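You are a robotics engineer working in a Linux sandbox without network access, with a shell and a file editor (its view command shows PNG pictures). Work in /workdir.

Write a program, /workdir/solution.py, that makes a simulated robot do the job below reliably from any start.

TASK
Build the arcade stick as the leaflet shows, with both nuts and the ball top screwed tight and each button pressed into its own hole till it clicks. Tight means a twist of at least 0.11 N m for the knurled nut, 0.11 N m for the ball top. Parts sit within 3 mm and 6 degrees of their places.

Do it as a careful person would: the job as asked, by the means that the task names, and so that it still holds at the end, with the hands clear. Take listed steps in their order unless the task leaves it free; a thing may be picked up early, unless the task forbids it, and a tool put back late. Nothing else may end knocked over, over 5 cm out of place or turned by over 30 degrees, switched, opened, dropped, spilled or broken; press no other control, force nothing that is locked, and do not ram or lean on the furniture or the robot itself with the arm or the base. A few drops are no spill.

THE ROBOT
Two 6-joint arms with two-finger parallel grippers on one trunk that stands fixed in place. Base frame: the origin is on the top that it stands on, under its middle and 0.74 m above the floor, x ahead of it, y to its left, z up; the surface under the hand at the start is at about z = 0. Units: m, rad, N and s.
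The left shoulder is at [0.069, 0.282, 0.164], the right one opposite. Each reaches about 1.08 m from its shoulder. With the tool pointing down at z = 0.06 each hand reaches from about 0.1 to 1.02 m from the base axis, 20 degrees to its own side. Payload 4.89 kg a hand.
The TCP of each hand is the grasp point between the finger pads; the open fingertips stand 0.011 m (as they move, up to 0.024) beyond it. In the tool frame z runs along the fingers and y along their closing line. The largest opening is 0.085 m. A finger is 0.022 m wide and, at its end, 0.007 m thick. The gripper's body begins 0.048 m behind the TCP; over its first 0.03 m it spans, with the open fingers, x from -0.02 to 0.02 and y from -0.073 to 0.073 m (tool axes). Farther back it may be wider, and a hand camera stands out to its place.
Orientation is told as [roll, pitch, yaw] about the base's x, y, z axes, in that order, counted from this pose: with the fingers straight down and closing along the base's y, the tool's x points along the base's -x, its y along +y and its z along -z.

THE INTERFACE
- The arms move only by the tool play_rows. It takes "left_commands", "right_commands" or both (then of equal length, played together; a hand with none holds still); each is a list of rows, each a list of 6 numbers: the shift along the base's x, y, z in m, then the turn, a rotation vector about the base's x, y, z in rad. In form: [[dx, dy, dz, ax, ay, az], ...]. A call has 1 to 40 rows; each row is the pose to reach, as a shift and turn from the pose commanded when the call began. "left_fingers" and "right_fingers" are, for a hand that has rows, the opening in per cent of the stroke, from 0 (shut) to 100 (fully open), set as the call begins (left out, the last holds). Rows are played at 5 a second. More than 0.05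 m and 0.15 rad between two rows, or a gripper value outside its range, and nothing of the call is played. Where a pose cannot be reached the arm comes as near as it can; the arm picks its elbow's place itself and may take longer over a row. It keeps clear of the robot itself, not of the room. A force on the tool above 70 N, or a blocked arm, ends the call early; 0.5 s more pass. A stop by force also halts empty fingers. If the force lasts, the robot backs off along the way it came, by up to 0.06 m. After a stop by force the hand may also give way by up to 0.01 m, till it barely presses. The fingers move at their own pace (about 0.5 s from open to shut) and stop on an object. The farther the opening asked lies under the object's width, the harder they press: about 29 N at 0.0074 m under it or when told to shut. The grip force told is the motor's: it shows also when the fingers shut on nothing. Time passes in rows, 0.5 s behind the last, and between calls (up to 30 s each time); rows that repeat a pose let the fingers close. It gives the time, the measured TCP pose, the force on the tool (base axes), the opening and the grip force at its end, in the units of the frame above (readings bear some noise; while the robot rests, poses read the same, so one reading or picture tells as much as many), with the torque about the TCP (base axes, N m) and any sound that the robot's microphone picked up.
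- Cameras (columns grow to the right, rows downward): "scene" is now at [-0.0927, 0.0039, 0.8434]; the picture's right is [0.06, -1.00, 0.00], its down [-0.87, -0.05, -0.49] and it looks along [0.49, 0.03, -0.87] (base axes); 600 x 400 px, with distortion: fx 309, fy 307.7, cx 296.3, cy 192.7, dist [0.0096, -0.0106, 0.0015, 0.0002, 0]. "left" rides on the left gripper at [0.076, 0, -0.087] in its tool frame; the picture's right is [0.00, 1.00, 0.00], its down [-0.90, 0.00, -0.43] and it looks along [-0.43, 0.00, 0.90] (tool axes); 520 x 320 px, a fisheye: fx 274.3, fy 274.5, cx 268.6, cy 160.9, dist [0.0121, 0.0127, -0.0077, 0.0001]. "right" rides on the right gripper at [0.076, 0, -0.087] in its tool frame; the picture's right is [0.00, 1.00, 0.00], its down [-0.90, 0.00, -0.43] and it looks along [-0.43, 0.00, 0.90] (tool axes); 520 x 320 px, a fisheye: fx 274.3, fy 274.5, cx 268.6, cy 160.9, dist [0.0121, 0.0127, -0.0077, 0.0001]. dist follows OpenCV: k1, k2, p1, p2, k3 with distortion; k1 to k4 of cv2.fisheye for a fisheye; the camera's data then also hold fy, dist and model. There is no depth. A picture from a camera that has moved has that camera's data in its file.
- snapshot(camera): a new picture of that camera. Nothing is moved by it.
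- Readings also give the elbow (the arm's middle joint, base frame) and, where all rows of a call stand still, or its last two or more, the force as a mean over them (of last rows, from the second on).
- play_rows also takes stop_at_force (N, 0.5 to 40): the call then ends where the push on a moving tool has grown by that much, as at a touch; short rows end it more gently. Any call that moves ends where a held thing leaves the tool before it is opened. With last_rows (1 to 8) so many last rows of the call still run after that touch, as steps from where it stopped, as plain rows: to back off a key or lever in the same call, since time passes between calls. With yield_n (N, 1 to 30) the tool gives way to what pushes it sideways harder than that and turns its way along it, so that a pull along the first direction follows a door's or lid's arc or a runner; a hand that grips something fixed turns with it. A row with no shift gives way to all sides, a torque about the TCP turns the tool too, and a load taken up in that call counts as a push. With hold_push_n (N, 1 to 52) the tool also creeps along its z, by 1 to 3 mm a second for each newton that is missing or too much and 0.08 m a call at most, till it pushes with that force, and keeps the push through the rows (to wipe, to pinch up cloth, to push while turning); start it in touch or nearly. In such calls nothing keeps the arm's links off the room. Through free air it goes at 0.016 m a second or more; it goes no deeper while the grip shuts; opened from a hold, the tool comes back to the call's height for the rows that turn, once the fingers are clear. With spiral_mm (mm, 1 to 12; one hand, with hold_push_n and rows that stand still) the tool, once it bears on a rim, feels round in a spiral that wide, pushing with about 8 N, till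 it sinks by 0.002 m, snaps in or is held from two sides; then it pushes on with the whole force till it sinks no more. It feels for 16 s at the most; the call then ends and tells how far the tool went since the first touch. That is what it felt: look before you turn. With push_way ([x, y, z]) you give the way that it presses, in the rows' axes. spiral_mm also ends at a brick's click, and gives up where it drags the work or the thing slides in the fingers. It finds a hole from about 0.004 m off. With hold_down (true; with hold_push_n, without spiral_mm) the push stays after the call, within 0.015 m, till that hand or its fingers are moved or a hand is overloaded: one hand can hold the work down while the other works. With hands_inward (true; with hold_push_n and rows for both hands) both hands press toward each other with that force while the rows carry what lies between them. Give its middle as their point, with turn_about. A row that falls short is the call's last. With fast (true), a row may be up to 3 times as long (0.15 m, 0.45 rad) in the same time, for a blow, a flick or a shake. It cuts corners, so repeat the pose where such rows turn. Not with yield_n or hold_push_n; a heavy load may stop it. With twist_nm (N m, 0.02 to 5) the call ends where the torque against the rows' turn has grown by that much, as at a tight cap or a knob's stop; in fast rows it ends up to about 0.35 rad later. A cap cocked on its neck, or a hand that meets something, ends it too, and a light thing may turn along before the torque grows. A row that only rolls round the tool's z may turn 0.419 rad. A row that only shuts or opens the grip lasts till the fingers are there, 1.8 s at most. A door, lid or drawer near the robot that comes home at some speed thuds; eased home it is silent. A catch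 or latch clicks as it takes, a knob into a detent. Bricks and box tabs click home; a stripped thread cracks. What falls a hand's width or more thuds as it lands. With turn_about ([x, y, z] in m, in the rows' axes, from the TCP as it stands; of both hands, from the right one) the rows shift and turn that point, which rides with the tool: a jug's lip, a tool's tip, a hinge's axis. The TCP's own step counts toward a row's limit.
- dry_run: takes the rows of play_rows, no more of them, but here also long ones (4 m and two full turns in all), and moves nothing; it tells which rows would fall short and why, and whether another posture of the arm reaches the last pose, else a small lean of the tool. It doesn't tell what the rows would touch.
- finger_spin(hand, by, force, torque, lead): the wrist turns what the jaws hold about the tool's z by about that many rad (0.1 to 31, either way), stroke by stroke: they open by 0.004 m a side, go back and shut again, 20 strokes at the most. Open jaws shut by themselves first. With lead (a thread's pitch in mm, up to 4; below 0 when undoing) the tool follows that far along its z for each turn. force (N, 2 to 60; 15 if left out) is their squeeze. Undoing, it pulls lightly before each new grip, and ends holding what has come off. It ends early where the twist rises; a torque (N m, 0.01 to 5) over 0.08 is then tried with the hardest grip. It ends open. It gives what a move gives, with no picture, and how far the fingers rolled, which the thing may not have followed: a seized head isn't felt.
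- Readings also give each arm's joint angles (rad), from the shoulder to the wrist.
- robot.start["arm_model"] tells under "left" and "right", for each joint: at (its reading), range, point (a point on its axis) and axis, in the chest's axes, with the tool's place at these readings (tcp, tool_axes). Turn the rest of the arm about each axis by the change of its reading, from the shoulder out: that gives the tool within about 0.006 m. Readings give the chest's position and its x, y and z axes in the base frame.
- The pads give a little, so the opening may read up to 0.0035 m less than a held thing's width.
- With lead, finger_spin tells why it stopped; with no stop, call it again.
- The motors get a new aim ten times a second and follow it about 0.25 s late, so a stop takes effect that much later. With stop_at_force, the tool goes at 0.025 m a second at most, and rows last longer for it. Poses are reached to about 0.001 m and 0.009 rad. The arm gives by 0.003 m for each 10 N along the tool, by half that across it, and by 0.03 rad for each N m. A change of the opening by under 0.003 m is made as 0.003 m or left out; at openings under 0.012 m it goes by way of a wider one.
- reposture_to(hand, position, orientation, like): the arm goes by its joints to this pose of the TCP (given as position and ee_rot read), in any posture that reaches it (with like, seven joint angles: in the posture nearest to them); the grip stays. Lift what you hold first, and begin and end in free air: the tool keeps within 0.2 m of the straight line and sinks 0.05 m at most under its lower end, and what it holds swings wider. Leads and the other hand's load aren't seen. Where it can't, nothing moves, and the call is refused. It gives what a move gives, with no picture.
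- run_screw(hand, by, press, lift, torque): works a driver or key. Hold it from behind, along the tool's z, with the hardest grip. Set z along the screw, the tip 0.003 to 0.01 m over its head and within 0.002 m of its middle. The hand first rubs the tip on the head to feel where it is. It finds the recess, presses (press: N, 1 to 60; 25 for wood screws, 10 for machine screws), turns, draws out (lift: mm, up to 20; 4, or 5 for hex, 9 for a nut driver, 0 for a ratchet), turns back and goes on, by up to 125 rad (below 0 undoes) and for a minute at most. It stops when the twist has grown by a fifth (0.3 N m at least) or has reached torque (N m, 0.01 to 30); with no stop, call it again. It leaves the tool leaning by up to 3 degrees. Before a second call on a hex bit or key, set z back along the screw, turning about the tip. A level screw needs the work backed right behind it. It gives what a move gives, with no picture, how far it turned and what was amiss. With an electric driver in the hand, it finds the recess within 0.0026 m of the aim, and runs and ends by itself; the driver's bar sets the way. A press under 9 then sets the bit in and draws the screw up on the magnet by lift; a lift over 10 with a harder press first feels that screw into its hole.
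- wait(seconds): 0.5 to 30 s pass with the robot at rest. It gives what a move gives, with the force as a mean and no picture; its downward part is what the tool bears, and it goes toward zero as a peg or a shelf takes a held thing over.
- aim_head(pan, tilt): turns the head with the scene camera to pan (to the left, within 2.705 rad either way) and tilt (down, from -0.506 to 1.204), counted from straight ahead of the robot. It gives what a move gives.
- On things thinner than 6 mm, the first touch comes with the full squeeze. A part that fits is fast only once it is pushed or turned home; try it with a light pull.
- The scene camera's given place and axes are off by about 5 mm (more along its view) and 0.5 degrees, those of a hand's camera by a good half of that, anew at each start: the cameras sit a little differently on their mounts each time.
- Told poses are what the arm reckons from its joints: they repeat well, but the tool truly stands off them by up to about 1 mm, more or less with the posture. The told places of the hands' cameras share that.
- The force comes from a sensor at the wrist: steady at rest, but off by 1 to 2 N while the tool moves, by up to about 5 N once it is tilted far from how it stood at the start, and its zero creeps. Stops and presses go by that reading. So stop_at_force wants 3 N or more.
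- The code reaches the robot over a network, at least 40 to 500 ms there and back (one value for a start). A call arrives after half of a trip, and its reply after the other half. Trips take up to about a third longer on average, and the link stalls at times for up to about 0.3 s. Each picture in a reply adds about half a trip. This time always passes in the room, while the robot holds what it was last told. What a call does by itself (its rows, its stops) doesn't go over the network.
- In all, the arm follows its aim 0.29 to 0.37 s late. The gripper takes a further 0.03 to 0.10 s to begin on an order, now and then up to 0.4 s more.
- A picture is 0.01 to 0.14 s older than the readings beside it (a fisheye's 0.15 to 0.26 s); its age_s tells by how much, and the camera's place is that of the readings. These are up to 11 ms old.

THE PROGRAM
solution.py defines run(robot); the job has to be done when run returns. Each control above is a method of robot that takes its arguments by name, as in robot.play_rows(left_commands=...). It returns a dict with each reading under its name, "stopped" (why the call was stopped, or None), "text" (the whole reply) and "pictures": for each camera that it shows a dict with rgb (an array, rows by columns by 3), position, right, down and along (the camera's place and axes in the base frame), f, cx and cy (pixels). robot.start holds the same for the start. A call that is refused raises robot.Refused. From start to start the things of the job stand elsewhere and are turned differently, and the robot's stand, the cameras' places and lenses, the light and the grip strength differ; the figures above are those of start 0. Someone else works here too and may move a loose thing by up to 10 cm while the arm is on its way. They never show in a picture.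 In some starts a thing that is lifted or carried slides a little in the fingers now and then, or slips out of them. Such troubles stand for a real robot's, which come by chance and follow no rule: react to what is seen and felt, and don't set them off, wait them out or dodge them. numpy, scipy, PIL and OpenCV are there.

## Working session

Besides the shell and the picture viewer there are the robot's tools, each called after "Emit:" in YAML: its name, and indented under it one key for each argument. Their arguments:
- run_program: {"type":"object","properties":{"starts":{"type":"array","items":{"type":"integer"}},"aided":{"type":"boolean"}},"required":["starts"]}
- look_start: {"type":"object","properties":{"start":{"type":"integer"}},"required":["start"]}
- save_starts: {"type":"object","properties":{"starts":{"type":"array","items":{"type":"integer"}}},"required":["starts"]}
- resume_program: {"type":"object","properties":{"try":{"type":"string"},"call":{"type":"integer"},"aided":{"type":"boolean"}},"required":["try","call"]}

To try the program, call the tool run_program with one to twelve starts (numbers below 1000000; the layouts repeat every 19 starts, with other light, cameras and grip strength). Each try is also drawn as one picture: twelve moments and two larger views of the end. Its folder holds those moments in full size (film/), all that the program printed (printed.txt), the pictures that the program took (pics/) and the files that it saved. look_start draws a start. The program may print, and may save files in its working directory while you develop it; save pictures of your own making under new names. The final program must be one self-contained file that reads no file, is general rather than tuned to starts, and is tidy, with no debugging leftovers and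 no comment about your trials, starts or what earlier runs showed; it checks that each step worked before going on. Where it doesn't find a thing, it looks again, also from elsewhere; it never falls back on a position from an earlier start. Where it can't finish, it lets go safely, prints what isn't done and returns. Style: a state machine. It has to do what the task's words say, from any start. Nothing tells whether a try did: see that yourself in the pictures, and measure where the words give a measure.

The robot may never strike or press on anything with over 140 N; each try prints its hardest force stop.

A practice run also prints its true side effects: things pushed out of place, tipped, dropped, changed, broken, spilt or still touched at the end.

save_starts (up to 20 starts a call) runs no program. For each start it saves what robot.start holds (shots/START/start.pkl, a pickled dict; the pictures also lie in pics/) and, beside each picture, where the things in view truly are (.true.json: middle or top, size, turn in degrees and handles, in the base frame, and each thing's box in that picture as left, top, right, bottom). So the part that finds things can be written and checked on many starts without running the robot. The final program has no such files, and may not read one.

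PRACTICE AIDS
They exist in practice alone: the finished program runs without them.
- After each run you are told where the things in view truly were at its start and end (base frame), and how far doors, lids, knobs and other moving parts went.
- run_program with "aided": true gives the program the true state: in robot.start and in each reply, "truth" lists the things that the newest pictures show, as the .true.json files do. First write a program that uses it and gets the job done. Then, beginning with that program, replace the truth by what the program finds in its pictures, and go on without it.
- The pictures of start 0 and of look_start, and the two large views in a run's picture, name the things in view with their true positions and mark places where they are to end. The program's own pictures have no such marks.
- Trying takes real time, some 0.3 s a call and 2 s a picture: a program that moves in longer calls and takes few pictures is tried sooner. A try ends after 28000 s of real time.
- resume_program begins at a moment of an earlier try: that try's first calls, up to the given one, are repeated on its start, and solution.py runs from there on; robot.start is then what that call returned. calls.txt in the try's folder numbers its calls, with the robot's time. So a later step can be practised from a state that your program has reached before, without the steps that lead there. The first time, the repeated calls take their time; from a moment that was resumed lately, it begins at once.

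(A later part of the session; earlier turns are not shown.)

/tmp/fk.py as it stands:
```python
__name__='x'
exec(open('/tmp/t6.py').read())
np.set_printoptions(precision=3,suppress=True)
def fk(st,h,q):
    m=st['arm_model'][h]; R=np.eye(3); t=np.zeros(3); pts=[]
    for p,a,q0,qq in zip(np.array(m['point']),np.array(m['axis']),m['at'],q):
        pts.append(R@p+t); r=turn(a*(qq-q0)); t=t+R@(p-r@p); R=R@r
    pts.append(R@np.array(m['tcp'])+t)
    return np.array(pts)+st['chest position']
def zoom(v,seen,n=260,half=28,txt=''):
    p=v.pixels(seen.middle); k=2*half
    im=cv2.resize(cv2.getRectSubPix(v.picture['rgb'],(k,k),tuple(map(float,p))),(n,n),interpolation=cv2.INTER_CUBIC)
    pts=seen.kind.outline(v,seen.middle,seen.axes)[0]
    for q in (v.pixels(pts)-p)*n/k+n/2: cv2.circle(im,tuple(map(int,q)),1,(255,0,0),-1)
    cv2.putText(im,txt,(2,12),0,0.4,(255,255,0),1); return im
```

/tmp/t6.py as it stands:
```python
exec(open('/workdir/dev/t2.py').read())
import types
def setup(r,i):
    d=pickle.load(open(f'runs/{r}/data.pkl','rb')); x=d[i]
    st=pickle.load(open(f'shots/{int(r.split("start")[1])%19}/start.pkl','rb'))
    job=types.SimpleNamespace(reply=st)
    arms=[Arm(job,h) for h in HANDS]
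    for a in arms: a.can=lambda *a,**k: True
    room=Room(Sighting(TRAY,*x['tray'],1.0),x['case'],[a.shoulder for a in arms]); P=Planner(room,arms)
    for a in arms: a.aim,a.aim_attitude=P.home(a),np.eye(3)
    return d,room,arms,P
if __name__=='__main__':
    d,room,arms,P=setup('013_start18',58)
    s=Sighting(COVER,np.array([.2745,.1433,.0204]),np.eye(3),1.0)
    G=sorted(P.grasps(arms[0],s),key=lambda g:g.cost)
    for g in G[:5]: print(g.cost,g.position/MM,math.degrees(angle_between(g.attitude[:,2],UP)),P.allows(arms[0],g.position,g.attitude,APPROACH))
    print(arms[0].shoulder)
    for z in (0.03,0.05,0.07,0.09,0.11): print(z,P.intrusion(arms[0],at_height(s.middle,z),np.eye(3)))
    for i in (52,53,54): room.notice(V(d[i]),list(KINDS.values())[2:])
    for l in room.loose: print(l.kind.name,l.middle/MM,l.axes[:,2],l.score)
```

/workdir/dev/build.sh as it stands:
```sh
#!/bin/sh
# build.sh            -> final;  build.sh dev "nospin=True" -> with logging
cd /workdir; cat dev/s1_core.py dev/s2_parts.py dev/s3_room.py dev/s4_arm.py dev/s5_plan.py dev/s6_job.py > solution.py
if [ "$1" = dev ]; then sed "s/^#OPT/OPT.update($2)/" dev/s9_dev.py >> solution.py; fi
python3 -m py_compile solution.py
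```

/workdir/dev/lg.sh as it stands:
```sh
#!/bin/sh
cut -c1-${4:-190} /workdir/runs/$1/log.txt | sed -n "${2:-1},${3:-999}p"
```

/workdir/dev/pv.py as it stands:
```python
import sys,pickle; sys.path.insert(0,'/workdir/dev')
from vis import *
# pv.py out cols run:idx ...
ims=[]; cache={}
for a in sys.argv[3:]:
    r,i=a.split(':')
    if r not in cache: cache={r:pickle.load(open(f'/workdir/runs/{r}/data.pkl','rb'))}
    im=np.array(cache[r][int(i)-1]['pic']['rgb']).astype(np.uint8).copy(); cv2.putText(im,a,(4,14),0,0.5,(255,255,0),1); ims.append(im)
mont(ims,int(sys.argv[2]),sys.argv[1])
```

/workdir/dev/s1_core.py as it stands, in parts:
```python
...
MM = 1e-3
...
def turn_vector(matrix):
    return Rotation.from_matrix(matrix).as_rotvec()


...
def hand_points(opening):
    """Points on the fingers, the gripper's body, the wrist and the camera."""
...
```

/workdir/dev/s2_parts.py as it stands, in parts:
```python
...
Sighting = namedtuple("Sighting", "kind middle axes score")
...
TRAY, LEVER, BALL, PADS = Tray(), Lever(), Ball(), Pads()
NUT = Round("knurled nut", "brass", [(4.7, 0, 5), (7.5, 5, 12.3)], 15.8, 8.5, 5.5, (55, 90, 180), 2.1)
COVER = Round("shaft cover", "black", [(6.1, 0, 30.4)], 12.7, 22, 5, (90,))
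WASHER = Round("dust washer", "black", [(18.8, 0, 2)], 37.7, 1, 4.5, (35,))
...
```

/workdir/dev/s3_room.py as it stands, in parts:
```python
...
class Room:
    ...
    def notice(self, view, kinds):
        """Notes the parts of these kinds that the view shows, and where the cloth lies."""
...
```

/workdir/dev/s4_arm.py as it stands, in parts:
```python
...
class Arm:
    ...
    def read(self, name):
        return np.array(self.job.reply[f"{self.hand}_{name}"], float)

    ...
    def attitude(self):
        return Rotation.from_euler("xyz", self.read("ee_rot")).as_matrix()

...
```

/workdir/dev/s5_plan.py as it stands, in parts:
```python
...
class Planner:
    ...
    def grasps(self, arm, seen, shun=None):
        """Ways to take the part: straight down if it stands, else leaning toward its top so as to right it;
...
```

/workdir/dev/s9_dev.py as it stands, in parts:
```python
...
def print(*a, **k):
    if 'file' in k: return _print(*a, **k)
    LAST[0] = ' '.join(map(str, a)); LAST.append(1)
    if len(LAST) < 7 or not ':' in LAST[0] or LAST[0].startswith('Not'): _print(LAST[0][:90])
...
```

Emit:
run_program:
  starts: [9512,9513,9514,9515,9516,9517,9518,11403,11405,11410,11411,11413]

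```text
start 9512: the program ran to its end; ended at 1697 s after 702 calls; force stops 0; side effects: none; picture: runs/049_start9512/film.png
truly, at the start (base frame, m): arcade stick case middle [0.37, 0.0, 0.034], turned -90.0 degrees; lever unit middle [0.427, 0.174, 0.041], turned 93.0 degrees; shaft cover middle [0.274, 0.332, 0.02], turned -56.0 degrees; dust washer middle [0.38, 0.3, 0.018], turned -90.0 degrees; knurled nut middle [0.3, 0.185, 0.012], turned -90.0 degrees; knurled nut middle [0.211, 0.271, 0.007], turned -34.0 degrees; ball top middle [0.57, 0.319, 0.017], turned -135.0 degrees; small start button middle [0.448, -0.215, 0.019], turned -90.0 degrees; green arcade button middle [0.486, -0.317, 0.019], turned -179.0 degrees; yellow arcade button middle [0.396, -0.19, 0.019], turned -109.0 degrees; red arcade button middle [0.248, -0.278, 0.019], turned 21.0 degrees; white arcade button middle [0.216, -0.401, 0.014], turned 93.0 degrees; blue arcade button middle [0.241, -0.186, 0.019], turned 61.0 degrees; orange arcade button middle [0.426, -0.307, 0.019], turned 127.0 degrees; arcade stick leaflet middle [0.625, 0.0, 0.133], turned -90.0 degrees; microfibre cloth middle [0.453, 0.472, 0.019], its own corners [[0.443, 0.539, 0.001], [0.343, 0.473, 0.01], [0.379, 0.451, 0.049], [0.596, 0.472, 0.001]], 28% lying open
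truly, at the end (base frame, m): arcade stick case middle [0.367, 0.002, 0.034], turned -89.0 degrees; lever unit middle [0.357, 0.063, 0.059], turned 91.0 degrees; shaft cover middle [0.357, 0.064, 0.071], turned -108.0 degrees; dust washer middle [0.357, 0.063, 0.057], turned -98.0 degrees; knurled nut middle [0.317, 0.063, 0.062], turned -70.0 degrees; knurled nut middle [0.397, 0.064, 0.062], turned -51.0 degrees; ball top middle [0.357, 0.063, 0.104], turned 171.0 degrees; small start button middle [0.425, 0.007, 0.047], turned -68.0 degrees; green arcade button middle [0.375, -0.02, 0.047], turned -142.0 degrees; yellow arcade button middle [0.388, -0.057, 0.047], turned -89.0 degrees; red arcade button middle [0.385, -0.094, 0.047], turned 47.0 degrees; white arcade button middle [0.336, -0.021, 0.047], turned 132.0 degrees; blue arcade button middle [0.349, -0.058, 0.047], turned 68.0 degrees; orange arcade button middle [0.346, -0.095, 0.047], turned 168.0 degrees; microfibre cloth middle [0.453, 0.472, 0.019], its own corners [[0.443, 0.539, 0.001], [0.343, 0.473, 0.01], [0.379, 0.451, 0.049], [0.596, 0.472, 0.001]], 28% lying open; grey job tray middle [0.37, 0.0, 0.011], turned -90.0 degrees
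The arcade stick is built.

start 9513: the program ran to its end; ended at 1780 s after 724 calls; force stops 0; side effects: none; picture: runs/049_start9513/film.png
truly, at the start (base frame, m): arcade stick case middle [0.375, -0.022, 0.034], turned 8.0 degrees; lever unit middle [0.42, 0.15, 0.041], turned -90.0 degrees; shaft cover middle [0.208, 0.318, 0.015], turned 50.0 degrees; dust washer middle [0.38, 0.25, 0.018], turned -90.0 degrees; knurled nut middle [0.144, 0.155, 0.007], turned -52.0 degrees; knurled nut middle [0.311, 0.248, 0.012], turned 76.0 degrees; ball top middle [0.487, 0.336, 0.017], turned -3.0 degrees; small start button middle [0.448, -0.265, 0.019], turned -90.0 degrees; green arcade button middle [0.348, -0.331, 0.019], turned -143.0 degrees; yellow arcade button middle [0.348, -0.235, 0.019], turned -120.0 degrees; red arcade button middle [0.251, -0.298, 0.019], turned -136.0 degrees; white arcade button middle [0.188, -0.374, 0.014], turned 98.0 degrees; blue arcade button middle [0.24, -0.237, 0.019], turned 89.0 degrees; orange arcade button middle [0.422, -0.362, 0.019], turned -65.0 degrees; arcade stick leaflet middle [0.625, -0.05, 0.133], turned -90.0 degrees; microfibre cloth middle [0.453, 0.422, 0.019], its own corners [[0.443, 0.489, 0.001], [0.343, 0.423, 0.01], [0.379, 0.402, 0.049], [0.596, 0.422, 0.001]], 28% lying open
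truly, at the end (base frame, m): arcade stick case middle [0.374, -0.02, 0.034], turned 7.0 degrees; lever unit middle [0.313, -0.036, 0.059], turned -173.0 degrees; shaft cover middle [0.313, -0.036, 0.071], turned -3.0 degrees; dust washer middle [0.313, -0.036, 0.057], turned -173.0 degrees; knurled nut middle [0.308, 0.004, 0.062], turned -101.0 degrees; knurled nut middle [0.318, -0.075, 0.062], turned -6.0 degrees; ball top middle [0.313, -0.036, 0.104], turned -96.0 degrees; small start button middle [0.362, 0.037, 0.047], turned -55.0 degrees; green arcade button middle [0.394, -0.009, 0.047], turned -103.0 degrees; yellow arcade button middle [0.43, 0.007, 0.047], turned -100.0 degrees; red arcade button middle [0.467, 0.008, 0.047], turned -99.0 degrees; white arcade button middle [0.399, -0.048, 0.047], turned 118.0 degrees; blue arcade button middle [0.435, -0.032, 0.047], turned 101.0 degrees; orange arcade button middle [0.472, -0.031, 0.047], turned -24.0 degrees; microfibre cloth middle [0.453, 0.422, 0.019], its own corners [[0.443, 0.489, 0.001], [0.343, 0.423, 0.01], [0.379, 0.402, 0.049], [0.596, 0.422, 0.001]], 28% lying open; grey job tray middle [0.37, -0.05, 0.011], turned -90.0 degrees
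pick: the left arm stopped short (stopped in row 4 (left hand): the held thing left the to
The arcade stick is built.

start 9514: the program ran to its end; ended at 1548 s after 612 calls; force stops 0; side effects: none; picture: runs/049_start9514/film.png
truly, at the start (base frame, m): arcade stick case middle [0.37, 0.0, 0.034], turned -90.0 degrees; lever unit middle [0.42, 0.2, 0.041], turned -90.0 degrees; shaft cover middle [0.237, 0.284, 0.02], turned 130.0 degrees; dust washer middle [0.38, 0.3, 0.018], turned -90.0 degrees; knurled nut middle [0.3, 0.185, 0.012], turned -90.0 degrees; knurled nut middle [0.226, 0.418, 0.007], turned -10.0 degrees; ball top middle [0.483, 0.359, 0.027], turned 127.0 degrees; small start button middle [0.482, -0.161, 0.019], turned 21.0 degrees; green arcade button middle [0.406, -0.305, 0.019], turned -153.0 degrees; yellow arcade button middle [0.375, -0.202, 0.019], turned -104.0 degrees; red arcade button middle [0.241, -0.245, 0.019], turned -69.0 degrees; white arcade button middle [0.244, -0.426, 0.014], turned 32.0 degrees; blue arcade button middle [0.268, -0.189, 0.019], turned 19.0 degrees; orange arcade button middle [0.494, -0.292, 0.019], turned -171.0 degrees; arcade stick leaflet middle [0.625, 0.0, 0.133], turned -90.0 degrees; grey job tray middle [0.37, 0.0, 0.011], turned -90.0 degrees
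truly, at the end (base frame, m): arcade stick case middle [0.368, 0.002, 0.034], turned -89.0 degrees; lever unit middle [0.36, 0.063, 0.059], turned -90.0 degrees; shaft cover middle [0.359, 0.063, 0.071], turned 135.0 degrees; dust washer middle [0.359, 0.063, 0.057], turned -99.0 degrees; knurled nut middle [0.319, 0.063, 0.062], turned -54.0 degrees; knurled nut middle [0.399, 0.064, 0.062], turned -12.0 degrees; ball top middle [0.36, 0.063, 0.104], turned 176.0 degrees; small start button middle [0.426, 0.006, 0.047], turned 41.0 degrees; green arcade button middle [0.377, -0.02, 0.047], turned -113.0 degrees; yellow arcade button middle [0.389, -0.057, 0.047], turned -84.0 degrees; red arcade button middle [0.385, -0.094, 0.047], turned -51.0 degrees; white arcade button middle [0.338, -0.021, 0.047], turned 74.0 degrees; blue arcade button middle [0.35, -0.058, 0.047], turned 29.0 degrees; orange arcade button middle [0.346, -0.095, 0.047], turned -144.0 degrees; microfibre cloth middle [0.453, 0.472, 0.019], its own corners [[0.443, 0.539, 0.001], [0.343, 0.473, 0.01], [0.379, 0.451, 0.049], [0.596, 0.472, 0.001]], 28% lying open; grey job tray middle [0.37, 0.0, 0.011], turned -90.0 degrees
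pick: the left arm stopped short (stopped in row 4 (left hand): the held thing left the to
The arcade stick is built.

start 9515: the program ran to its end; ended at 1774 s after 712 calls; force stops 0; side effects: none; picture: runs/049_start9515/film.png
truly, at the start (base frame, m): arcade stick case middle [0.37, -0.05, 0.034], turned -90.0 degrees; lever unit middle [0.438, 0.14, 0.041], turned 89.0 degrees; shaft cover middle [0.146, 0.236, 0.015], turned -99.0 degrees; dust washer middle [0.38, 0.25, 0.018], turned -90.0 degrees; knurled nut middle [0.3, 0.135, 0.012], turned -90.0 degrees; knurled nut middle [0.245, 0.297, 0.012], turned 50.0 degrees; ball top middle [0.5, 0.233, 0.022], turned -27.0 degrees; small start button middle [0.448, -0.265, 0.019], turned -90.0 degrees; green arcade button middle [0.496, -0.35, 0.019], turned -169.0 degrees; yellow arcade button middle [0.415, -0.22, 0.019], turned -98.0 degrees; red arcade button middle [0.189, -0.328, 0.014], turned 147.0 degrees; white arcade button middle [0.248, -0.379, 0.019], turned -7.0 degrees; blue arcade button middle [0.262, -0.248, 0.019], turned 35.0 degrees; orange arcade button middle [0.332, -0.298, 0.019], turned -114.0 degrees; arcade stick leaflet middle [0.625, -0.05, 0.133], turned -90.0 degrees; grey job tray middle [0.37, -0.05, 0.011], turned -90.0 degrees
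truly, at the end (base frame, m): arcade stick case middle [0.368, -0.048, 0.034], turned -89.0 degrees; lever unit middle [0.359, 0.013, 0.059], turned 91.0 degrees; shaft cover middle [0.359, 0.013, 0.071], turned -76.0 degrees; dust washer middle [0.359, 0.014, 0.057], turned -89.0 degrees; knurled nut middle [0.32, 0.013, 0.062], turned -53.0 degrees; knurled nut middle [0.4, 0.014, 0.062], turned 129.0 degrees; ball top middle [0.359, 0.013, 0.104], turned 48.0 degrees; small start button middle [0.426, -0.044, 0.047], turned -64.0 degrees; green arcade button middle [0.377, -0.07, 0.047], turned -114.0 degrees; yellow arcade button middle [0.389, -0.107, 0.047], turned -33.0 degrees; red arcade button middle [0.386, -0.144, 0.047], turned 176.0 degrees; white arcade button middle [0.338, -0.071, 0.047], turned 22.0 degrees; blue arcade button middle [0.35, -0.107, 0.047], turned 54.0 degrees; orange arcade button middle [0.347, -0.144, 0.047], turned -89.0 degrees; microfibre cloth middle [0.453, 0.422, 0.019], its own corners [[0.443, 0.489, 0.001], [0.343, 0.423, 0.01], [0.379, 0.401, 0.049], [0.596, 0.422, 0.001]], 28% lying open; grey job tray middle [0.37, -0.05, 0.011], turned -90.0 degrees
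The arcade stick is built.

start 9516: the program ran to its end; ended at 1475 s after 612 calls; force stops 0; side effects: none; picture: runs/049_start9516/film.png
truly, at the start (base frame, m): arcade stick case middle [0.391, -0.032, 0.034], turned -97.0 degrees; lever unit middle [0.343, 0.17, 0.041], turned -81.0 degrees; shaft cover middle [0.265, 0.198, 0.02], turned 166.0 degrees; dust washer middle [0.379, 0.249, 0.018], turned -91.0 degrees; knurled nut middle [0.248, 0.145, 0.012], turned 179.0 degrees; knurled nut middle [0.284, 0.345, 0.007], turned 73.0 degrees; ball top middle [0.448, 0.232, 0.021], turned -136.0 degrees; small start button middle [0.474, -0.267, 0.019], turned -180.0 degrees; green arcade button middle [0.464, -0.365, 0.019], turned -153.0 degrees; yellow arcade button middle [0.385, -0.227, 0.019], turned 71.0 degrees; red arcade button middle [0.269, -0.329, 0.019], turned -104.0 degrees; white arcade button middle [0.287, -0.389, 0.019], turned 173.0 degrees; blue arcade button middle [0.277, -0.242, 0.019], turned 157.0 degrees; orange arcade button middle [0.353, -0.369, 0.019], turned -116.0 degrees; arcade stick leaflet middle [0.625, -0.05, 0.133], turned -90.0 degrees; microfibre cloth middle [0.453, 0.422, 0.019], its own corners [[0.443, 0.489, 0.001], [0.343, 0.423, 0.01], [0.379, 0.401, 0.049], [0.596, 0.422, 0.001]], 28% lying open
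truly, at the end (base frame, m): arcade stick case middle [0.389, -0.031, 0.034], turned -96.0 degrees; lever unit middle [0.387, 0.031, 0.059], turned -96.0 degrees; shaft cover middle [0.387, 0.031, 0.071], turned 178.0 degrees; dust washer middle [0.387, 0.03, 0.057], turned -96.0 degrees; knurled nut middle [0.427, 0.027, 0.062], turned 179.0 degrees; knurled nut middle [0.348, 0.035, 0.062], turned 17.0 degrees; ball top middle [0.387, 0.031, 0.104], turned -176.0 degrees; small start button middle [0.447, -0.033, 0.047], turned -150.0 degrees; green arcade button middle [0.395, -0.054, 0.047], turned -113.0 degrees; yellow arcade button middle [0.403, -0.092, 0.047], turned 91.0 degrees; red arcade button middle [0.395, -0.128, 0.047], turned -64.0 degrees; white arcade button middle [0.356, -0.05, 0.047], turned -127.0 degrees; blue arcade button middle [0.364, -0.088, 0.047], turned 177.0 degrees; orange arcade button middle [0.357, -0.125, 0.047], turned -65.0 degrees; microfibre cloth middle [0.453, 0.422, 0.019], its own corners [[0.443, 0.489, 0.001], [0.343, 0.423, 0.01], [0.379, 0.401, 0.049], [0.596, 0.422, 0.001]], 28% lying open; grey job tray middle [0.366, -0.051, 0.011], turned -91.0 degrees
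The arcade stick is built.

start 9517: the program ran to its end; ended at 1365 s after 569 calls; force stops 0; side effects: none; picture: runs/049_start9517/film.png
truly, at the start (base frame, m): arcade stick case middle [0.37, -0.05, 0.034], turned -90.0 degrees; lever unit middle [0.375, 0.155, 0.041], turned -77.0 degrees; shaft cover middle [0.255, 0.169, 0.02], turned -172.0 degrees; dust washer middle [0.38, 0.25, 0.018], turned -90.0 degrees; knurled nut middle [0.199, 0.167, 0.007], turned 39.0 degrees; knurled nut middle [0.235, 0.294, 0.012], turned 159.0 degrees; ball top middle [0.485, 0.248, 0.021], turned -23.0 degrees; small start button middle [0.491, -0.224, 0.019], turned -32.0 degrees; green arcade button middle [0.482, -0.289, 0.019], turned 19.0 degrees; yellow arcade button middle [0.399, -0.233, 0.019], turned 73.0 degrees; red arcade button middle [0.239, -0.282, 0.019], turned -122.0 degrees; white arcade button middle [0.317, -0.375, 0.019], turned 51.0 degrees; blue arcade button middle [0.309, -0.236, 0.019], turned -128.0 degrees; orange arcade button middle [0.383, -0.293, 0.019], turned -118.0 degrees; arcade stick leaflet middle [0.625, -0.05, 0.133], turned -90.0 degrees; microfibre cloth middle [0.453, 0.422, 0.019], its own corners [[0.443, 0.489, 0.001], [0.343, 0.423, 0.01], [0.379, 0.401, 0.049], [0.596, 0.422, 0.001]], 28% lying open
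truly, at the end (base frame, m): arcade stick case middle [0.367, -0.047, 0.034], turned -89.0 degrees; lever unit middle [0.359, 0.015, 0.059], turned -90.0 degrees; shaft cover middle [0.359, 0.015, 0.071], turned -150.0 degrees; dust washer middle [0.359, 0.014, 0.057], turned -89.0 degrees; knurled nut middle [0.398, 0.016, 0.062], turned 35.0 degrees; knurled nut middle [0.318, 0.015, 0.062], turned 154.0 degrees; ball top middle [0.359, 0.015, 0.104], turned -18.0 degrees; small start button middle [0.425, -0.042, 0.047], turned -6.0 degrees; green arcade button middle [0.375, -0.069, 0.047], turned 51.0 degrees; yellow arcade button middle [0.388, -0.105, 0.047], turned 93.0 degrees; red arcade button middle [0.385, -0.142, 0.047], turned -87.0 degrees; white arcade button middle [0.337, -0.069, 0.047], turned 101.0 degrees; blue arcade button middle [0.349, -0.106, 0.047], turned -108.0 degrees; orange arcade button middle [0.346, -0.143, 0.047], turned -83.0 degrees; microfibre cloth middle [0.453, 0.422, 0.019], its own corners [[0.443, 0.489, 0.001], [0.343, 0.423, 0.01], [0.379, 0.401, 0.049], [0.596, 0.422, 0.001]], 28% lying open; grey job tray middle [0.37, -0.05, 0.011], turned -90.0 degrees
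The arcade stick is built.

start 9518: the program ran to its end; ended at 1606 s after 688 calls; force stops 0; side effects: none; picture: runs/049_start9518/film.png
truly, at the start (base frame, m): arcade stick case middle [0.32, -0.1, 0.034], turned -90.0 degrees; lever unit middle [0.335, 0.101, 0.041], turned -31.0 degrees; shaft cover middle [0.206, 0.249, 0.02], turned -90.0 degrees; dust washer middle [0.33, 0.2, 0.018], turned -90.0 degrees; knurled nut middle [0.201, 0.101, 0.012], turned 69.0 degrees; knurled nut middle [0.191, 0.162, 0.012], turned -20.0 degrees; ball top middle [0.43, 0.226, 0.021], turned 8.0 degrees; small start button middle [0.436, -0.227, 0.019], turned -151.0 degrees; green arcade button middle [0.397, -0.429, 0.019], turned 143.0 degrees; yellow arcade button middle [0.32, -0.285, 0.019], turned -90.0 degrees; red arcade button middle [0.202, -0.338, 0.019], turned -46.0 degrees; blue arcade button middle [0.245, -0.285, 0.019], turned -90.0 degrees; orange arcade button middle [0.343, -0.43, 0.019], turned 85.0 degrees; arcade stick leaflet middle [0.575, -0.1, 0.133], turned -90.0 degrees; microfibre cloth middle [0.403, 0.372, 0.019], its own corners [[0.393, 0.439, 0.001], [0.293, 0.373, 0.01], [0.329, 0.351, 0.049], [0.546, 0.372, 0.001]], 28% lying open
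truly, at the end (base frame, m): arcade stick case middle [0.318, -0.099, 0.034], turned -89.0 degrees; lever unit middle [0.309, -0.037, 0.059], turned -89.0 degrees; shaft cover middle [0.31, -0.037, 0.071], turned -90.0 degrees; dust washer middle [0.31, -0.037, 0.057], turned -80.0 degrees; knurled nut middle [0.269, -0.037, 0.062], turned -100.0 degrees; knurled nut middle [0.349, -0.036, 0.062], turned -6.0 degrees; ball top middle [0.309, -0.037, 0.104], turned -55.0 degrees; small start button middle [0.376, -0.094, 0.047], turned -128.0 degrees; green arcade button middle [0.326, -0.12, 0.047], turned -171.0 degrees; yellow arcade button middle [0.339, -0.157, 0.047], turned -60.0 degrees; red arcade button middle [0.335, -0.194, 0.047], turned -68.0 degrees; white arcade button middle [0.287, -0.121, 0.047], turned -164.0 degrees; blue arcade button middle [0.3, -0.158, 0.047], turned -65.0 degrees; orange arcade button middle [0.296, -0.195, 0.047], turned 130.0 degrees; microfibre cloth middle [0.403, 0.372, 0.019], its own corners [[0.393, 0.439, 0.001], [0.293, 0.373, 0.01], [0.329, 0.351, 0.049], [0.546, 0.372, 0.001]], 28% lying open; arcade stick leaflet middle [0.575, -0.1, 0.133], turned -90.0 degrees
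pick: something is in the left hand's way
pick: something is in the left hand's way
The arcade stick is built.

start 11403: the program ran to its end; ended at 1624 s after 714 calls; force stops 0; side effects: none; picture: runs/049_start11403/film.png
truly, at the start (base frame, m): arcade stick case middle [0.359, 0.02, 0.034], turned -180.0 degrees; lever unit middle [0.42, 0.15, 0.041], turned -90.0 degrees; shaft cover middle [0.234, 0.275, 0.02], turned 35.0 degrees; dust washer middle [0.381, 0.248, 0.018], turned -87.0 degrees; knurled nut middle [0.3, 0.135, 0.012], turned -90.0 degrees; knurled nut middle [0.283, 0.298, 0.012], turned 132.0 degrees; ball top middle [0.315, 0.241, 0.022], turned -99.0 degrees; small start button middle [0.351, -0.16, 0.019], turned 0.0 degrees; green arcade button middle [0.486, -0.34, 0.019], turned -25.0 degrees; yellow arcade button middle [0.431, -0.103, 0.019], turned -87.0 degrees; red arcade button middle [0.165, -0.299, 0.014], turned 75.0 degrees; white arcade button middle [0.206, -0.451, 0.014], turned -164.0 degrees; blue arcade button middle [0.295, -0.235, 0.019], turned -90.0 degrees; orange arcade button middle [0.407, -0.323, 0.019], turned 148.0 degrees; arcade stick leaflet middle [0.625, -0.05, 0.133], turned -90.0 degrees; grey job tray middle [0.37, -0.05, 0.011], turned -90.0 degrees
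truly, at the end (base frame, m): arcade stick case middle [0.359, 0.021, 0.034], turned -179.0 degrees; lever unit middle [0.42, 0.031, 0.059], turned -179.0 degrees; shaft cover middle [0.42, 0.031, 0.071], turned 21.0 degrees; dust washer middle [0.419, 0.031, 0.057], turned -166.0 degrees; knurled nut middle [0.421, -0.01, 0.062], turned -106.0 degrees; knurled nut middle [0.42, 0.07, 0.062], turned 35.0 degrees; ball top middle [0.42, 0.031, 0.104], turned -118.0 degrees; small start button middle [0.364, -0.037, 0.047], turned 10.0 degrees; green arcade button middle [0.337, 0.013, 0.047], turned 23.0 degrees; yellow arcade button middle [0.3, 0.0, 0.047], turned -92.0 degrees; red arcade button middle [0.263, 0.004, 0.047], turned 85.0 degrees; white arcade button middle [0.336, 0.052, 0.047], turned -94.0 degrees; blue arcade button middle [0.299, 0.039, 0.047], turned -52.0 degrees; orange arcade button middle [0.262, 0.043, 0.047], turned -157.0 degrees; microfibre cloth middle [0.453, 0.422, 0.019], its own corners [[0.443, 0.489, 0.001], [0.343, 0.423, 0.01], [0.379, 0.401, 0.049], [0.596, 0.422, 0.001]], 28% lying open; grey job tray middle [0.37, -0.05, 0.011], turned -90.0 degrees
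The arcade stick is built.

start 11405: the program ran to its end; ended at 1483 s after 661 calls; force stops 0; side effects: none; picture: runs/049_start11405/film.png
truly, at the start (base frame, m): arcade stick case middle [0.37, -0.05, 0.034], turned -90.0 degrees; lever unit middle [0.42, 0.15, 0.041], turned -90.0 degrees; shaft cover middle [0.273, 0.291, 0.02], turned -169.0 degrees; dust washer middle [0.38, 0.25, 0.018], turned -90.0 degrees; knurled nut middle [0.237, 0.165, 0.012], turned -48.0 degrees; knurled nut middle [0.252, 0.253, 0.012], turned -93.0 degrees; ball top middle [0.568, 0.3, 0.017], turned 46.0 degrees; small start button middle [0.418, -0.237, 0.019], turned -172.0 degrees; green arcade button middle [0.491, -0.315, 0.019], turned 51.0 degrees; yellow arcade button middle [0.37, -0.235, 0.019], turned -90.0 degrees; red arcade button middle [0.285, -0.312, 0.019], turned 87.0 degrees; white arcade button middle [0.302, -0.459, 0.014], turned 39.0 degrees; blue arcade button middle [0.157, -0.245, 0.014], turned -114.0 degrees; orange arcade button middle [0.412, -0.386, 0.019], turned -32.0 degrees; arcade stick leaflet middle [0.625, -0.05, 0.133], turned -90.0 degrees; grey job tray middle [0.37, -0.05, 0.011], turned -90.0 degrees
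truly, at the end (base frame, m): arcade stick case middle [0.368, -0.049, 0.034], turned -89.0 degrees; lever unit middle [0.359, 0.012, 0.059], turned -89.0 degrees; shaft cover middle [0.359, 0.012, 0.071], turned -169.0 degrees; dust washer middle [0.358, 0.012, 0.057], turned -89.0 degrees; knurled nut middle [0.399, 0.014, 0.062], turned -51.0 degrees; knurled nut middle [0.319, 0.012, 0.062], turned -98.0 degrees; ball top middle [0.359, 0.012, 0.104], turned 125.0 degrees; small start button middle [0.426, -0.044, 0.047], turned -143.0 degrees; green arcade button middle [0.376, -0.071, 0.047], turned 75.0 degrees; yellow arcade button middle [0.389, -0.107, 0.047], turned -70.0 degrees; red arcade button middle [0.386, -0.145, 0.047], turned 117.0 degrees; white arcade button middle [0.337, -0.071, 0.047], turned 119.0 degrees; blue arcade button middle [0.35, -0.108, 0.047], turned -104.0 degrees; orange arcade button middle [0.347, -0.145, 0.047], turned -1.0 degrees; microfibre cloth middle [0.453, 0.422, 0.019], its own corners [[0.443, 0.489, 0.001], [0.343, 0.423, 0.01], [0.379, 0.401, 0.049], [0.596, 0.422, 0.001]], 28% lying open; grey job tray middle [0.37, -0.05, 0.011], turned -90.0 degrees
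pick: the fingers closed to 0.0 mm on the orange button
The arcade stick is built.

start 11410: the program ran to its end; ended at 1520 s after 625 calls; force stops 0; side effects: none; picture: runs/049_start11410/film.png
truly, at the start (base frame, m): arcade stick case middle [0.37, -0.05, 0.034], turned -90.0 degrees; lever unit middle [0.42, 0.15, 0.041], turned -90.0 degrees; shaft cover middle [0.304, 0.293, 0.02], turned 167.0 degrees; dust washer middle [0.38, 0.25, 0.018], turned -90.0 degrees; knurled nut middle [0.209, 0.152, 0.007], turned 124.0 degrees; knurled nut middle [0.252, 0.268, 0.012], turned 101.0 degrees; ball top middle [0.595, 0.339, 0.017], turned -68.0 degrees; small start button middle [0.321, -0.216, 0.019], turned 89.0 degrees; green arcade button middle [0.452, -0.328, 0.019], turned 48.0 degrees; yellow arcade button middle [0.48, -0.216, 0.019], turned -61.0 degrees; red arcade button middle [0.276, -0.303, 0.019], turned 159.0 degrees; white arcade button middle [0.316, -0.478, 0.014], turned 32.0 degrees; blue arcade button middle [0.269, -0.23, 0.019], turned -137.0 degrees; orange arcade button middle [0.387, -0.324, 0.019], turned 72.0 degrees; arcade stick leaflet middle [0.625, -0.05, 0.133], turned -90.0 degrees; microfibre cloth middle [0.453, 0.422, 0.019], its own corners [[0.443, 0.489, 0.001], [0.343, 0.423, 0.01], [0.379, 0.401, 0.049], [0.596, 0.422, 0.001]], 28% lying open
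truly, at the end (base frame, m): arcade stick case middle [0.368, -0.049, 0.034], turned -89.0 degrees; lever unit middle [0.359, 0.013, 0.059], turned -89.0 degrees; shaft cover middle [0.358, 0.013, 0.071], turned 169.0 degrees; dust washer middle [0.358, 0.013, 0.057], turned -89.0 degrees; knurled nut middle [0.399, 0.014, 0.062], turned 118.0 degrees; knurled nut middle [0.319, 0.012, 0.062], turned 87.0 degrees; ball top middle [0.359, 0.013, 0.104], turned -69.0 degrees; small start button middle [0.426, -0.044, 0.047], turned 58.0 degrees; green arcade button middle [0.376, -0.071, 0.047], turned 86.0 degrees; yellow arcade button middle [0.389, -0.107, 0.047], turned -43.0 degrees; red arcade button middle [0.386, -0.144, 0.047], turned -171.0 degrees; white arcade button middle [0.337, -0.071, 0.047], turned 112.0 degrees; blue arcade button middle [0.35, -0.108, 0.047], turned -117.0 degrees; orange arcade button middle [0.347, -0.145, 0.047], turned 111.0 degrees; microfibre cloth middle [0.453, 0.422, 0.019], its own corners [[0.443, 0.489, 0.001], [0.343, 0.423, 0.01], [0.379, 0.401, 0.049], [0.596, 0.422, 0.001]], 28% lying open; grey job tray middle [0.37, -0.05, 0.011], turned -90.0 degrees
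The arcade stick is built.

start 11411: the program ran to its end; ended at 1684 s after 781 calls; force stops 0; side effects: none; picture: runs/049_start11411/film.png
truly, at the start (base frame, m): arcade stick case middle [0.37, 0.0, 0.034], turned -90.0 degrees; lever unit middle [0.42, 0.2, 0.041], turned -90.0 degrees; shaft cover middle [0.306, 0.249, 0.02], turned -24.0 degrees; dust washer middle [0.38, 0.3, 0.018], turned -90.0 degrees; knurled nut middle [0.345, 0.226, 0.012], turned -64.0 degrees; knurled nut middle [0.195, 0.314, 0.008], turned -104.0 degrees; ball top middle [0.477, 0.342, 0.022], turned 150.0 degrees; small start button middle [0.494, -0.051, 0.019], turned -24.0 degrees; green arcade button middle [0.459, -0.294, 0.019], turned -25.0 degrees; yellow arcade button middle [0.382, -0.169, 0.019], turned 163.0 degrees; red arcade button middle [0.149, -0.232, 0.014], turned -120.0 degrees; white arcade button middle [0.336, -0.33, 0.019], turned 115.0 degrees; blue arcade button middle [0.295, -0.185, 0.019], turned -90.0 degrees; orange arcade button middle [0.37, -0.249, 0.019], turned -90.0 degrees; arcade stick leaflet middle [0.625, 0.0, 0.133], turned -90.0 degrees; microfibre cloth middle [0.453, 0.472, 0.019], its own corners [[0.443, 0.539, 0.001], [0.343, 0.473, 0.01], [0.379, 0.451, 0.049], [0.596, 0.472, 0.001]], 28% lying open
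truly, at the end (base frame, m): arcade stick case middle [0.368, 0.002, 0.034], turned -89.0 degrees; lever unit middle [0.358, 0.064, 0.059], turned -89.0 degrees; shaft cover middle [0.358, 0.064, 0.071], turned -12.0 degrees; dust washer middle [0.358, 0.064, 0.057], turned -97.0 degrees; knurled nut middle [0.319, 0.063, 0.062], turned 115.0 degrees; knurled nut middle [0.399, 0.064, 0.062], turned -62.0 degrees; ball top middle [0.358, 0.064, 0.104], turned 166.0 degrees; small start button middle [0.425, 0.007, 0.047], turned 7.0 degrees; green arcade button middle [0.376, -0.02, 0.047], turned 5.0 degrees; yellow arcade button middle [0.388, -0.057, 0.047], turned 144.0 degrees; red arcade button middle [0.385, -0.094, 0.047], turned -105.0 degrees; white arcade button middle [0.337, -0.021, 0.047], turned 170.0 degrees; blue arcade button middle [0.349, -0.058, 0.047], turned -84.0 degrees; orange arcade button middle [0.346, -0.095, 0.047], turned -60.0 degrees; microfibre cloth middle [0.453, 0.472, 0.019], its own corners [[0.443, 0.539, 0.001], [0.343, 0.473, 0.01], [0.379, 0.451, 0.049], [0.596, 0.472, 0.001]], 28% lying open; grey job tray middle [0.37, 0.0, 0.011], turned -90.0 degrees
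insert: the lever unit stopped at -26.5 mm
missing: the green button is not in its place
pick: the fingers closed to 0.0 mm on the blue button
The arcade stick is built.

start 11413: the program ran to its end; ended at 1686 s after 693 calls; force stops 0; side effects: none; picture: runs/049_start11413/film.png
truly, at the start (base frame, m): arcade stick case middle [0.375, -0.022, 0.034], turned 8.0 degrees; lever unit middle [0.42, 0.15, 0.041], turned -90.0 degrees; shaft cover middle [0.208, 0.318, 0.015], turned 50.0 degrees; dust washer middle [0.38, 0.25, 0.018], turned -90.0 degrees; knurled nut middle [0.144, 0.155, 0.007], turned -52.0 degrees; knurled nut middle [0.311, 0.248, 0.012], turned 76.0 degrees; ball top middle [0.487, 0.336, 0.017], turned -3.0 degrees; small start button middle [0.448, -0.265, 0.019], turned -90.0 degrees; green arcade button middle [0.348, -0.331, 0.019], turned -143.0 degrees; yellow arcade button middle [0.348, -0.235, 0.019], turned -120.0 degrees; red arcade button middle [0.251, -0.298, 0.019], turned -136.0 degrees; white arcade button middle [0.188, -0.374, 0.014], turned 98.0 degrees; blue arcade button middle [0.24, -0.237, 0.019], turned 89.0 degrees; orange arcade button middle [0.422, -0.362, 0.019], turned -65.0 degrees; arcade stick leaflet middle [0.625, -0.05, 0.133], turned -90.0 degrees; microfibre cloth middle [0.453, 0.422, 0.019], its own corners [[0.443, 0.489, 0.001], [0.343, 0.423, 0.01], [0.379, 0.402, 0.049], [0.596, 0.422, 0.001]], 28% lying open
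truly, at the end (base frame, m): arcade stick case middle [0.373, -0.02, 0.034], turned 7.0 degrees; lever unit middle [0.312, -0.036, 0.059], turned -173.0 degrees; shaft cover middle [0.312, -0.036, 0.071], turned -4.0 degrees; dust washer middle [0.312, -0.036, 0.057], turned -163.0 degrees; knurled nut middle [0.308, 0.004, 0.062], turned -97.0 degrees; knurled nut middle [0.318, -0.076, 0.062], turned 8.0 degrees; ball top middle [0.312, -0.036, 0.104], turned -98.0 degrees; small start button middle [0.362, 0.037, 0.047], turned -55.0 degrees; green arcade button middle [0.394, -0.009, 0.047], turned -103.0 degrees; yellow arcade button middle [0.429, 0.007, 0.047], turned -105.0 degrees; red arcade button middle [0.467, 0.008, 0.047], turned -102.0 degrees; white arcade button middle [0.399, -0.048, 0.047], turned 118.0 degrees; blue arcade button middle [0.434, -0.031, 0.047], turned 99.0 degrees; orange arcade button middle [0.472, -0.031, 0.047], turned -25.0 degrees; microfibre cloth middle [0.453, 0.422, 0.019], its own corners [[0.443, 0.489, 0.001], [0.343, 0.423, 0.01], [0.379, 0.402, 0.049], [0.596, 0.422, 0.001]], 28% lying open; grey job tray middle [0.37, -0.05, 0.011], turned -90.0 degrees
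The arcade stick is built.
```

```bash
cd /workdir; dev/lg.sh 049_start11411 5 20 165; echo ...; grep -n -B9 -A14 "green button is not" runs/049_start11411/log.txt | cut -c1-160; grep -l leant runs/04[89]*/log.txt
```

```text
70 t110 p21 c6 find lever unit [420.  199.5  37.2] ax [  0   0 100] s0.91
76 t124 p21 c0 pick w 8.8 tilt 0 held [ -0.6  -0.  -27.6]
79 t126 p22 c0 carry w 8.8 dx -0.1 lever unit [ -0.6  -0.  -27.6] ax [  0   0 100] s0.19
    row 6 (left hand): touch z 114.1 w 8.8 F [ 0.5  0.1 -1.1]
    the left: [0.0, 0.0004, -0.0278]; row 5 (left hand): sank/held z 86.1 w 8.8 F [ 0.3 -0.1 -1.6]
84 t142 p22 c0 insert TROUBLE  the lever unit stopped at -26.5 mm
    row 10 (left hand): touch z 68.0 w 8.8 F [ 0.4 -0.2 -1.7]
91 t156 p23 c2 set_down at [283.9 187.9  40.4] tilt 0
101 t167 p26 c6 find lever unit [284.  187.8  37.2] ax [  0   0 100] s0.86
107 t180 p26 c0 pick w 8.8 tilt 0 held [ -0.2  -0.  -28.1]
110 t182 p27 c0 carry w 8.8 dx 0.1 lever unit [ -0.1   0.  -28.1] ax [  0   0 100] s0.62
    row 9 (left hand): touch z 110.3 w 8.8 F [ 0.7  0.1 -1.5]
    the left: [-0.0008, 0.0013, 0.0002]; row 5 (left hand): sank/held z 83.5 w 8.8 F [ 0.3 -1.  -1.9]
    row 3 (left hand): touch z 83.5 w 8.8 F [ 0.4 -0.7 -2. ]
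115 t196 p27 c0 insert z 83.5
120 t201 p28 c0 verify judge lever unit [361.   61.7  55.5] ax [  0   0 100] s0.54 off [-0.5  0.6  0. ] turned 0
...
93-    heard: snap z 85.6 w 0.0 F [-4.9 -2.6 22.6]
94-518 t1307 p92 c0 press 
95-521 t1310 p93 c0 verify judge
96-531 t1321 p96 c5 find green button [ 460.4 -293.7   18.2] ax [  0   0 100] s0.74
97-537 t1335 p96 c1 pick w 32.8 tilt 0 held [ -0.4   0.  -28. ]
98-540 t1338 p97 c0 carry w 32.8 dx 0.4 green button [  0.1  -0.  -28. ] ax [  0   0 100] s0.41
99-544 t1344 p97 c0 insert z 87.4
100-    row 8 (right hand): touch z 92.1 w 0.0 F [-1.1 -0.1 -0.4]
101-551 t1355 p97 c0 press 
102:551 t1355 p97 c0 missing TROUBLE  the green button is not in its place
103-565 t1374 p101 c5 find green button [377.  -19.1  47. ] ax [  0   0 100] s0.59
104-565 t1374 p101 c0 judge reach_button
105-    row 18 (right hand): touch z 86.8 w 0.0 F [-0.3 -0.8  1.4]
106-    heard: snap z 85.5 w 0.0 F [-1.5 -4.2 16.1]
107-576 t1393 p101 c0 press 
108-579 t1396 p102 c0 verify judge
109-589 t1406 p105 c5 find start button [495.3 -50.4  18.2] ax [  0   0 100] s0.76
110-595 t1421 p105 c1 pick w 26.8 tilt 0 held [ -7.2   0.  -27.7]
111-    row 11 (right hand): touch z 45.6 w 26.8 F [-0.9 -0.8  0.1]
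112-602 t1435 p106 c2 set_down at [ 418.5 -186.1   17.9] tilt 0
113-612 t1445 p109 c4 find start button [ 418.5 -186.1   18.2] ax [  0   0 100] s0.86
114-618 t1459 p109 c1 pick w 27.2 tilt 0 held [ -0.2   0.  -28.5]
115-621 t1462 p110 c0 carry w 26.8 dx -0.2 start button [ -0.4  -0.  -28.5] ax [  0   0 100] s0.69
116-624 t1467 p110 c0 insert z 88.6
```

```bash
cd /workdir; grep -h -B2 -A3 "in the left hand's way" runs/049_start9518/log.txt | cut -c1-150; grep -c "hand's way" runs/0{23,29,30,37,38,39,48,49}_*/log.txt | grep -v ":0"
```

```text
99 t168 p26 c6 find knurled nut [190.4 162.3  11.4] ax [  0   0 100] s0.75
    row 21 (left hand): touch z 36.6 w 25.6 F [0.9 0.2 0.6]
102 t179 p26 c1 pick TROUBLE  something is in the left hand's way
113 t194 p29 c6 find knurled nut [200.3 101.5  11.4] ax [  0   0 100] s0.77
119 t209 p29 c1 pick w 16.3 tilt 17 held [  1.4  -0.  -23. ]
    row 11 (left hand): touch z 33.9 w 16.3 F [ 0.3 -0.1  1.2]
--
167 t452 p38 c8 find knurled nut [190.3 162.3  11.4] ax [  0   0 100] s0.80
    row 21 (left hand): touch z 37.0 w 26.2 F [ 1.  -0.3  1.2]
170 t464 p38 c1 pick TROUBLE  something is in the left hand's way
181 t478 p41 c6 find knurled nut [190.4 162.8  11.4] ax [  0   0 100] s0.75
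187 t495 p41 c1 pick w 15.4 tilt 17 held [  0.9   0.  -22.9]
194 t511 p42 c2 set_down at [306.2 108.   11.4] tilt 17
runs/029_start5718/log.txt:4
runs/030_start7618/log.txt:2
runs/037_start20063/log.txt:2
runs/038_start20101/log.txt:1
runs/039_start15203/log.txt:1
runs/039_start15218/log.txt:2
runs/049_start9518/log.txt:2
```

```bash
cd /workdir; cat > /tmp/l2.py <<'E'
exec(open('/tmp/fk.py').read())
for run,i,m in (('049_start9518',25,[190.4,162.3,11.4]),('049_start9518',37,[190.3,162.3,11.4]),('049_start9518',40,[190.4,162.8,11.4])):
    d,room,arms,P=setup(run,i); x=d[i]
    seen=Sighting(NUT,np.array(m)*MM,np.eye(3),0.8)
    for j in range(max(0,i-12),i+1):
        if d[j]['mount'] is not None and d[j]['hand']=='left': room.notice(V(d[j]),[NUT,COVER,WASHER,BALL])
    G=sorted((g for g in P.grasps(arms[0],seen) if np.linalg.norm(turn_vector(g.attitude@x['att'].T))<0.05),key=lambda g:g.cost)
    g=G[0]; print(run,i,'cost %.2f'%g.cost,g.position/MM,g.opening/MM,'x',g.attitude[:,0],'tray',room.tray.middle/MM)
    pts=g.position+hand_points(g.opening)@g.attitude.T
    loc=(pts-room.tray.middle)@room.tray.axes
    near=(loc[:,0]<-0.140)&(loc[:,2]<0.03)
    print(np.unique((loc[near]/MM).round(1)[:,[0,2]],axis=0)[:12].tolist())
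E
python3 /tmp/l2.py; python3 dev/pv.py /tmp/a.png 3 049_start9518:26 049_start9518:38 049_start9518:41
```

```text
049_start9518 25 cost 2.17 [196.03  160.251  33.347] 25.800000000000004 x [ 0.899 -0.327 -0.292] tray [ 318.801 -100.578   -0.   ]
[[-146.5, 19.3], [-146.1, 13.6], [-144.9, 13.6], [-144.3, 19.3], [-144.3, 27.0], [-143.7, 13.6], [-142.1, 27.0], [-142.0, 19.3], [-141.5, 17.7], [-141.1, 12.0]]
049_start9518 37 cost 2.17 [195.93  160.251  33.347] 25.800000000000004 x [ 0.899 -0.327 -0.292] tray [ 318.801 -100.578   -0.   ]
[[-146.6, 19.3], [-146.2, 13.6], [-145.0, 13.6], [-144.4, 19.3], [-144.4, 27.0], [-143.8, 13.6], [-142.2, 27.0], [-142.1, 19.3], [-141.6, 17.7], [-141.2, 12.0], [-140.0, 12.0]]
049_start9518 40 cost 13.52 [192.233 152.407  32.55 ] 25.800000000000004 x [ 0.133 -0.754 -0.643] tray [ 318.801 -100.578   -0.   ]
[[-155.6, 25.8], [-154.8, 22.3], [-154.1, 18.7], [-153.9, 28.4], [-153.4, 15.2], [-153.2, 24.9], [-152.6, 11.7], [-152.5, 21.3], [-151.7, 17.8], [-151.4, 29.0], [-150.6, 25.5], [-150.3, 21.2]]
```

```bash
cd /workdir; sed -n 99,104p runs/049_start9518/calls.txt; cat > solution.py <<'E'
import numpy as np
def run(robot):
    r = robot.start
    print(r['left_position'], r['left_ee_rot'])
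    robot.snapshot(camera='left')
    for k in range(4):
        r = robot.play_rows(left_commands=[[-0.275e-3*1.5, 0.1e-3*1.5, -0.956e-3*1.5, 0, 0, 0]] * 3)
        print(r['left_position'], r['left_contact_force'], r['left_ft_torque'])
    robot.snapshot(camera='left'); robot.snapshot(camera='scene')
    robot.play_rows(left_commands=[[0.005, -0.002, 0.02, 0, 0, 0]] * 3)
E
```

```text
99 168.0 s snapshot
100 170.6 s dry_run
101 173.8 s play_rows
102 179.1 s play_rows
103 181.7 s play_rows
104 182.8 s dry_run
```

Emit:
resume_program:
  try: "049_start9518"
  call: 102

```text
start 9518: the program ran to its end; ended at 187 s after 8 calls; force stops 0; side effects: none; picture: runs/050_start9518/film.png
truly, at the start (base frame, m): arcade stick case middle [0.32, -0.1, 0.034], turned -90.0 degrees; lever unit middle [0.335, 0.101, 0.041], turned -31.0 degrees; shaft cover middle [0.206, 0.249, 0.02], turned -90.0 degrees; dust washer middle [0.33, 0.2, 0.018], turned -90.0 degrees; knurled nut middle [0.201, 0.101, 0.012], turned 69.0 degrees; knurled nut middle [0.191, 0.162, 0.012], turned -20.0 degrees; ball top middle [0.43, 0.226, 0.021], turned 8.0 degrees; small start button middle [0.436, -0.227, 0.019], turned -151.0 degrees; green arcade button middle [0.397, -0.429, 0.019], turned 143.0 degrees; yellow arcade button middle [0.32, -0.285, 0.019], turned -90.0 degrees; red arcade button middle [0.202, -0.338, 0.019], turned -46.0 degrees; blue arcade button middle [0.245, -0.285, 0.019], turned -90.0 degrees; orange arcade button middle [0.343, -0.43, 0.019], turned 85.0 degrees; arcade stick leaflet middle [0.575, -0.1, 0.133], turned -90.0 degrees; microfibre cloth middle [0.403, 0.372, 0.019], its own corners [[0.393, 0.439, 0.001], [0.293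, 0.373, 0.01], [0.329, 0.351, 0.049], [0.546, 0.372, 0.001]], 28% lying open
truly, at the end (base frame, m): arcade stick case middle [0.32, -0.1, 0.034], turned -90.0 degrees; lever unit middle [0.312, -0.038, 0.059], turned -90.0 degrees; shaft cover middle [0.206, 0.249, 0.02], turned -90.0 degrees; dust washer middle [0.33, 0.2, 0.018], turned -90.0 degrees; knurled nut middle [0.201, 0.101, 0.012], turned 69.0 degrees; knurled nut middle [0.191, 0.162, 0.012], turned -20.0 degrees; ball top middle [0.43, 0.226, 0.021], turned 8.0 degrees; small start button middle [0.436, -0.227, 0.019], turned -151.0 degrees; green arcade button middle [0.397, -0.429, 0.019], turned 143.0 degrees; yellow arcade button middle [0.32, -0.285, 0.019], turned -90.0 degrees; red arcade button middle [0.202, -0.338, 0.019], turned -46.0 degrees; white arcade button middle [0.15, -0.51, 0.014], turned 150.0 degrees; blue arcade button middle [0.245, -0.285, 0.019], turned -90.0 degrees; orange arcade button middle [0.343, -0.43, 0.019], turned 85.0 degrees; grey job tray middle [0.32, -0.1, 0.011], turned -90.0 degrees; microfibre cloth middle [0.403, 0.372, 0.019], its own corners [[0.393, 0.439, 0.001], [0.293, 0.373, 0.01], [0.329, 0.351, 0.049], [0.546, 0.372, 0.001]], 28% lying open
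[0.191, 0.1621, 0.0368] [0.0, 0.293, -1.396]
[0.1905, 0.1621, 0.0369] [1.8, 0.5, 3.8] [-0.05, 0.08, 0.05]
[0.1899, 0.162, 0.0367] [0.7, 1.6, 9.7] [-0.04, 0.18, 0.04]
[0.1898, 0.1621, 0.0367] [0.2, 0.0, 13.1] [-0.11, 0.2, 0.07]
[0.1895, 0.162, 0.0366] [-0.2, 0.4, 16.1] [-0.08, 0.31, 0.07]
```

```bash
cd /workdir; dev/build.sh; ls runs/050_start9518/pics; cat runs/050_start9518/printed.txt
```

```text
129_left.json
129_left.png
134_left.json
134_left.png
135_scene.json
135_scene.png
[0.191, 0.1621, 0.0368] [0.0, 0.293, -1.396]
[0.1905, 0.1621, 0.0369] [1.8, 0.5, 3.8] [-0.05, 0.08, 0.05]
[0.1899, 0.162, 0.0367] [0.7, 1.6, 9.7] [-0.04, 0.18, 0.04]
[0.1898, 0.1621, 0.0367] [0.2, 0.0, 13.1] [-0.11, 0.2, 0.07]
[0.1895, 0.162, 0.0366] [-0.2, 0.4, 16.1] [-0.08, 0.31, 0.07]
```

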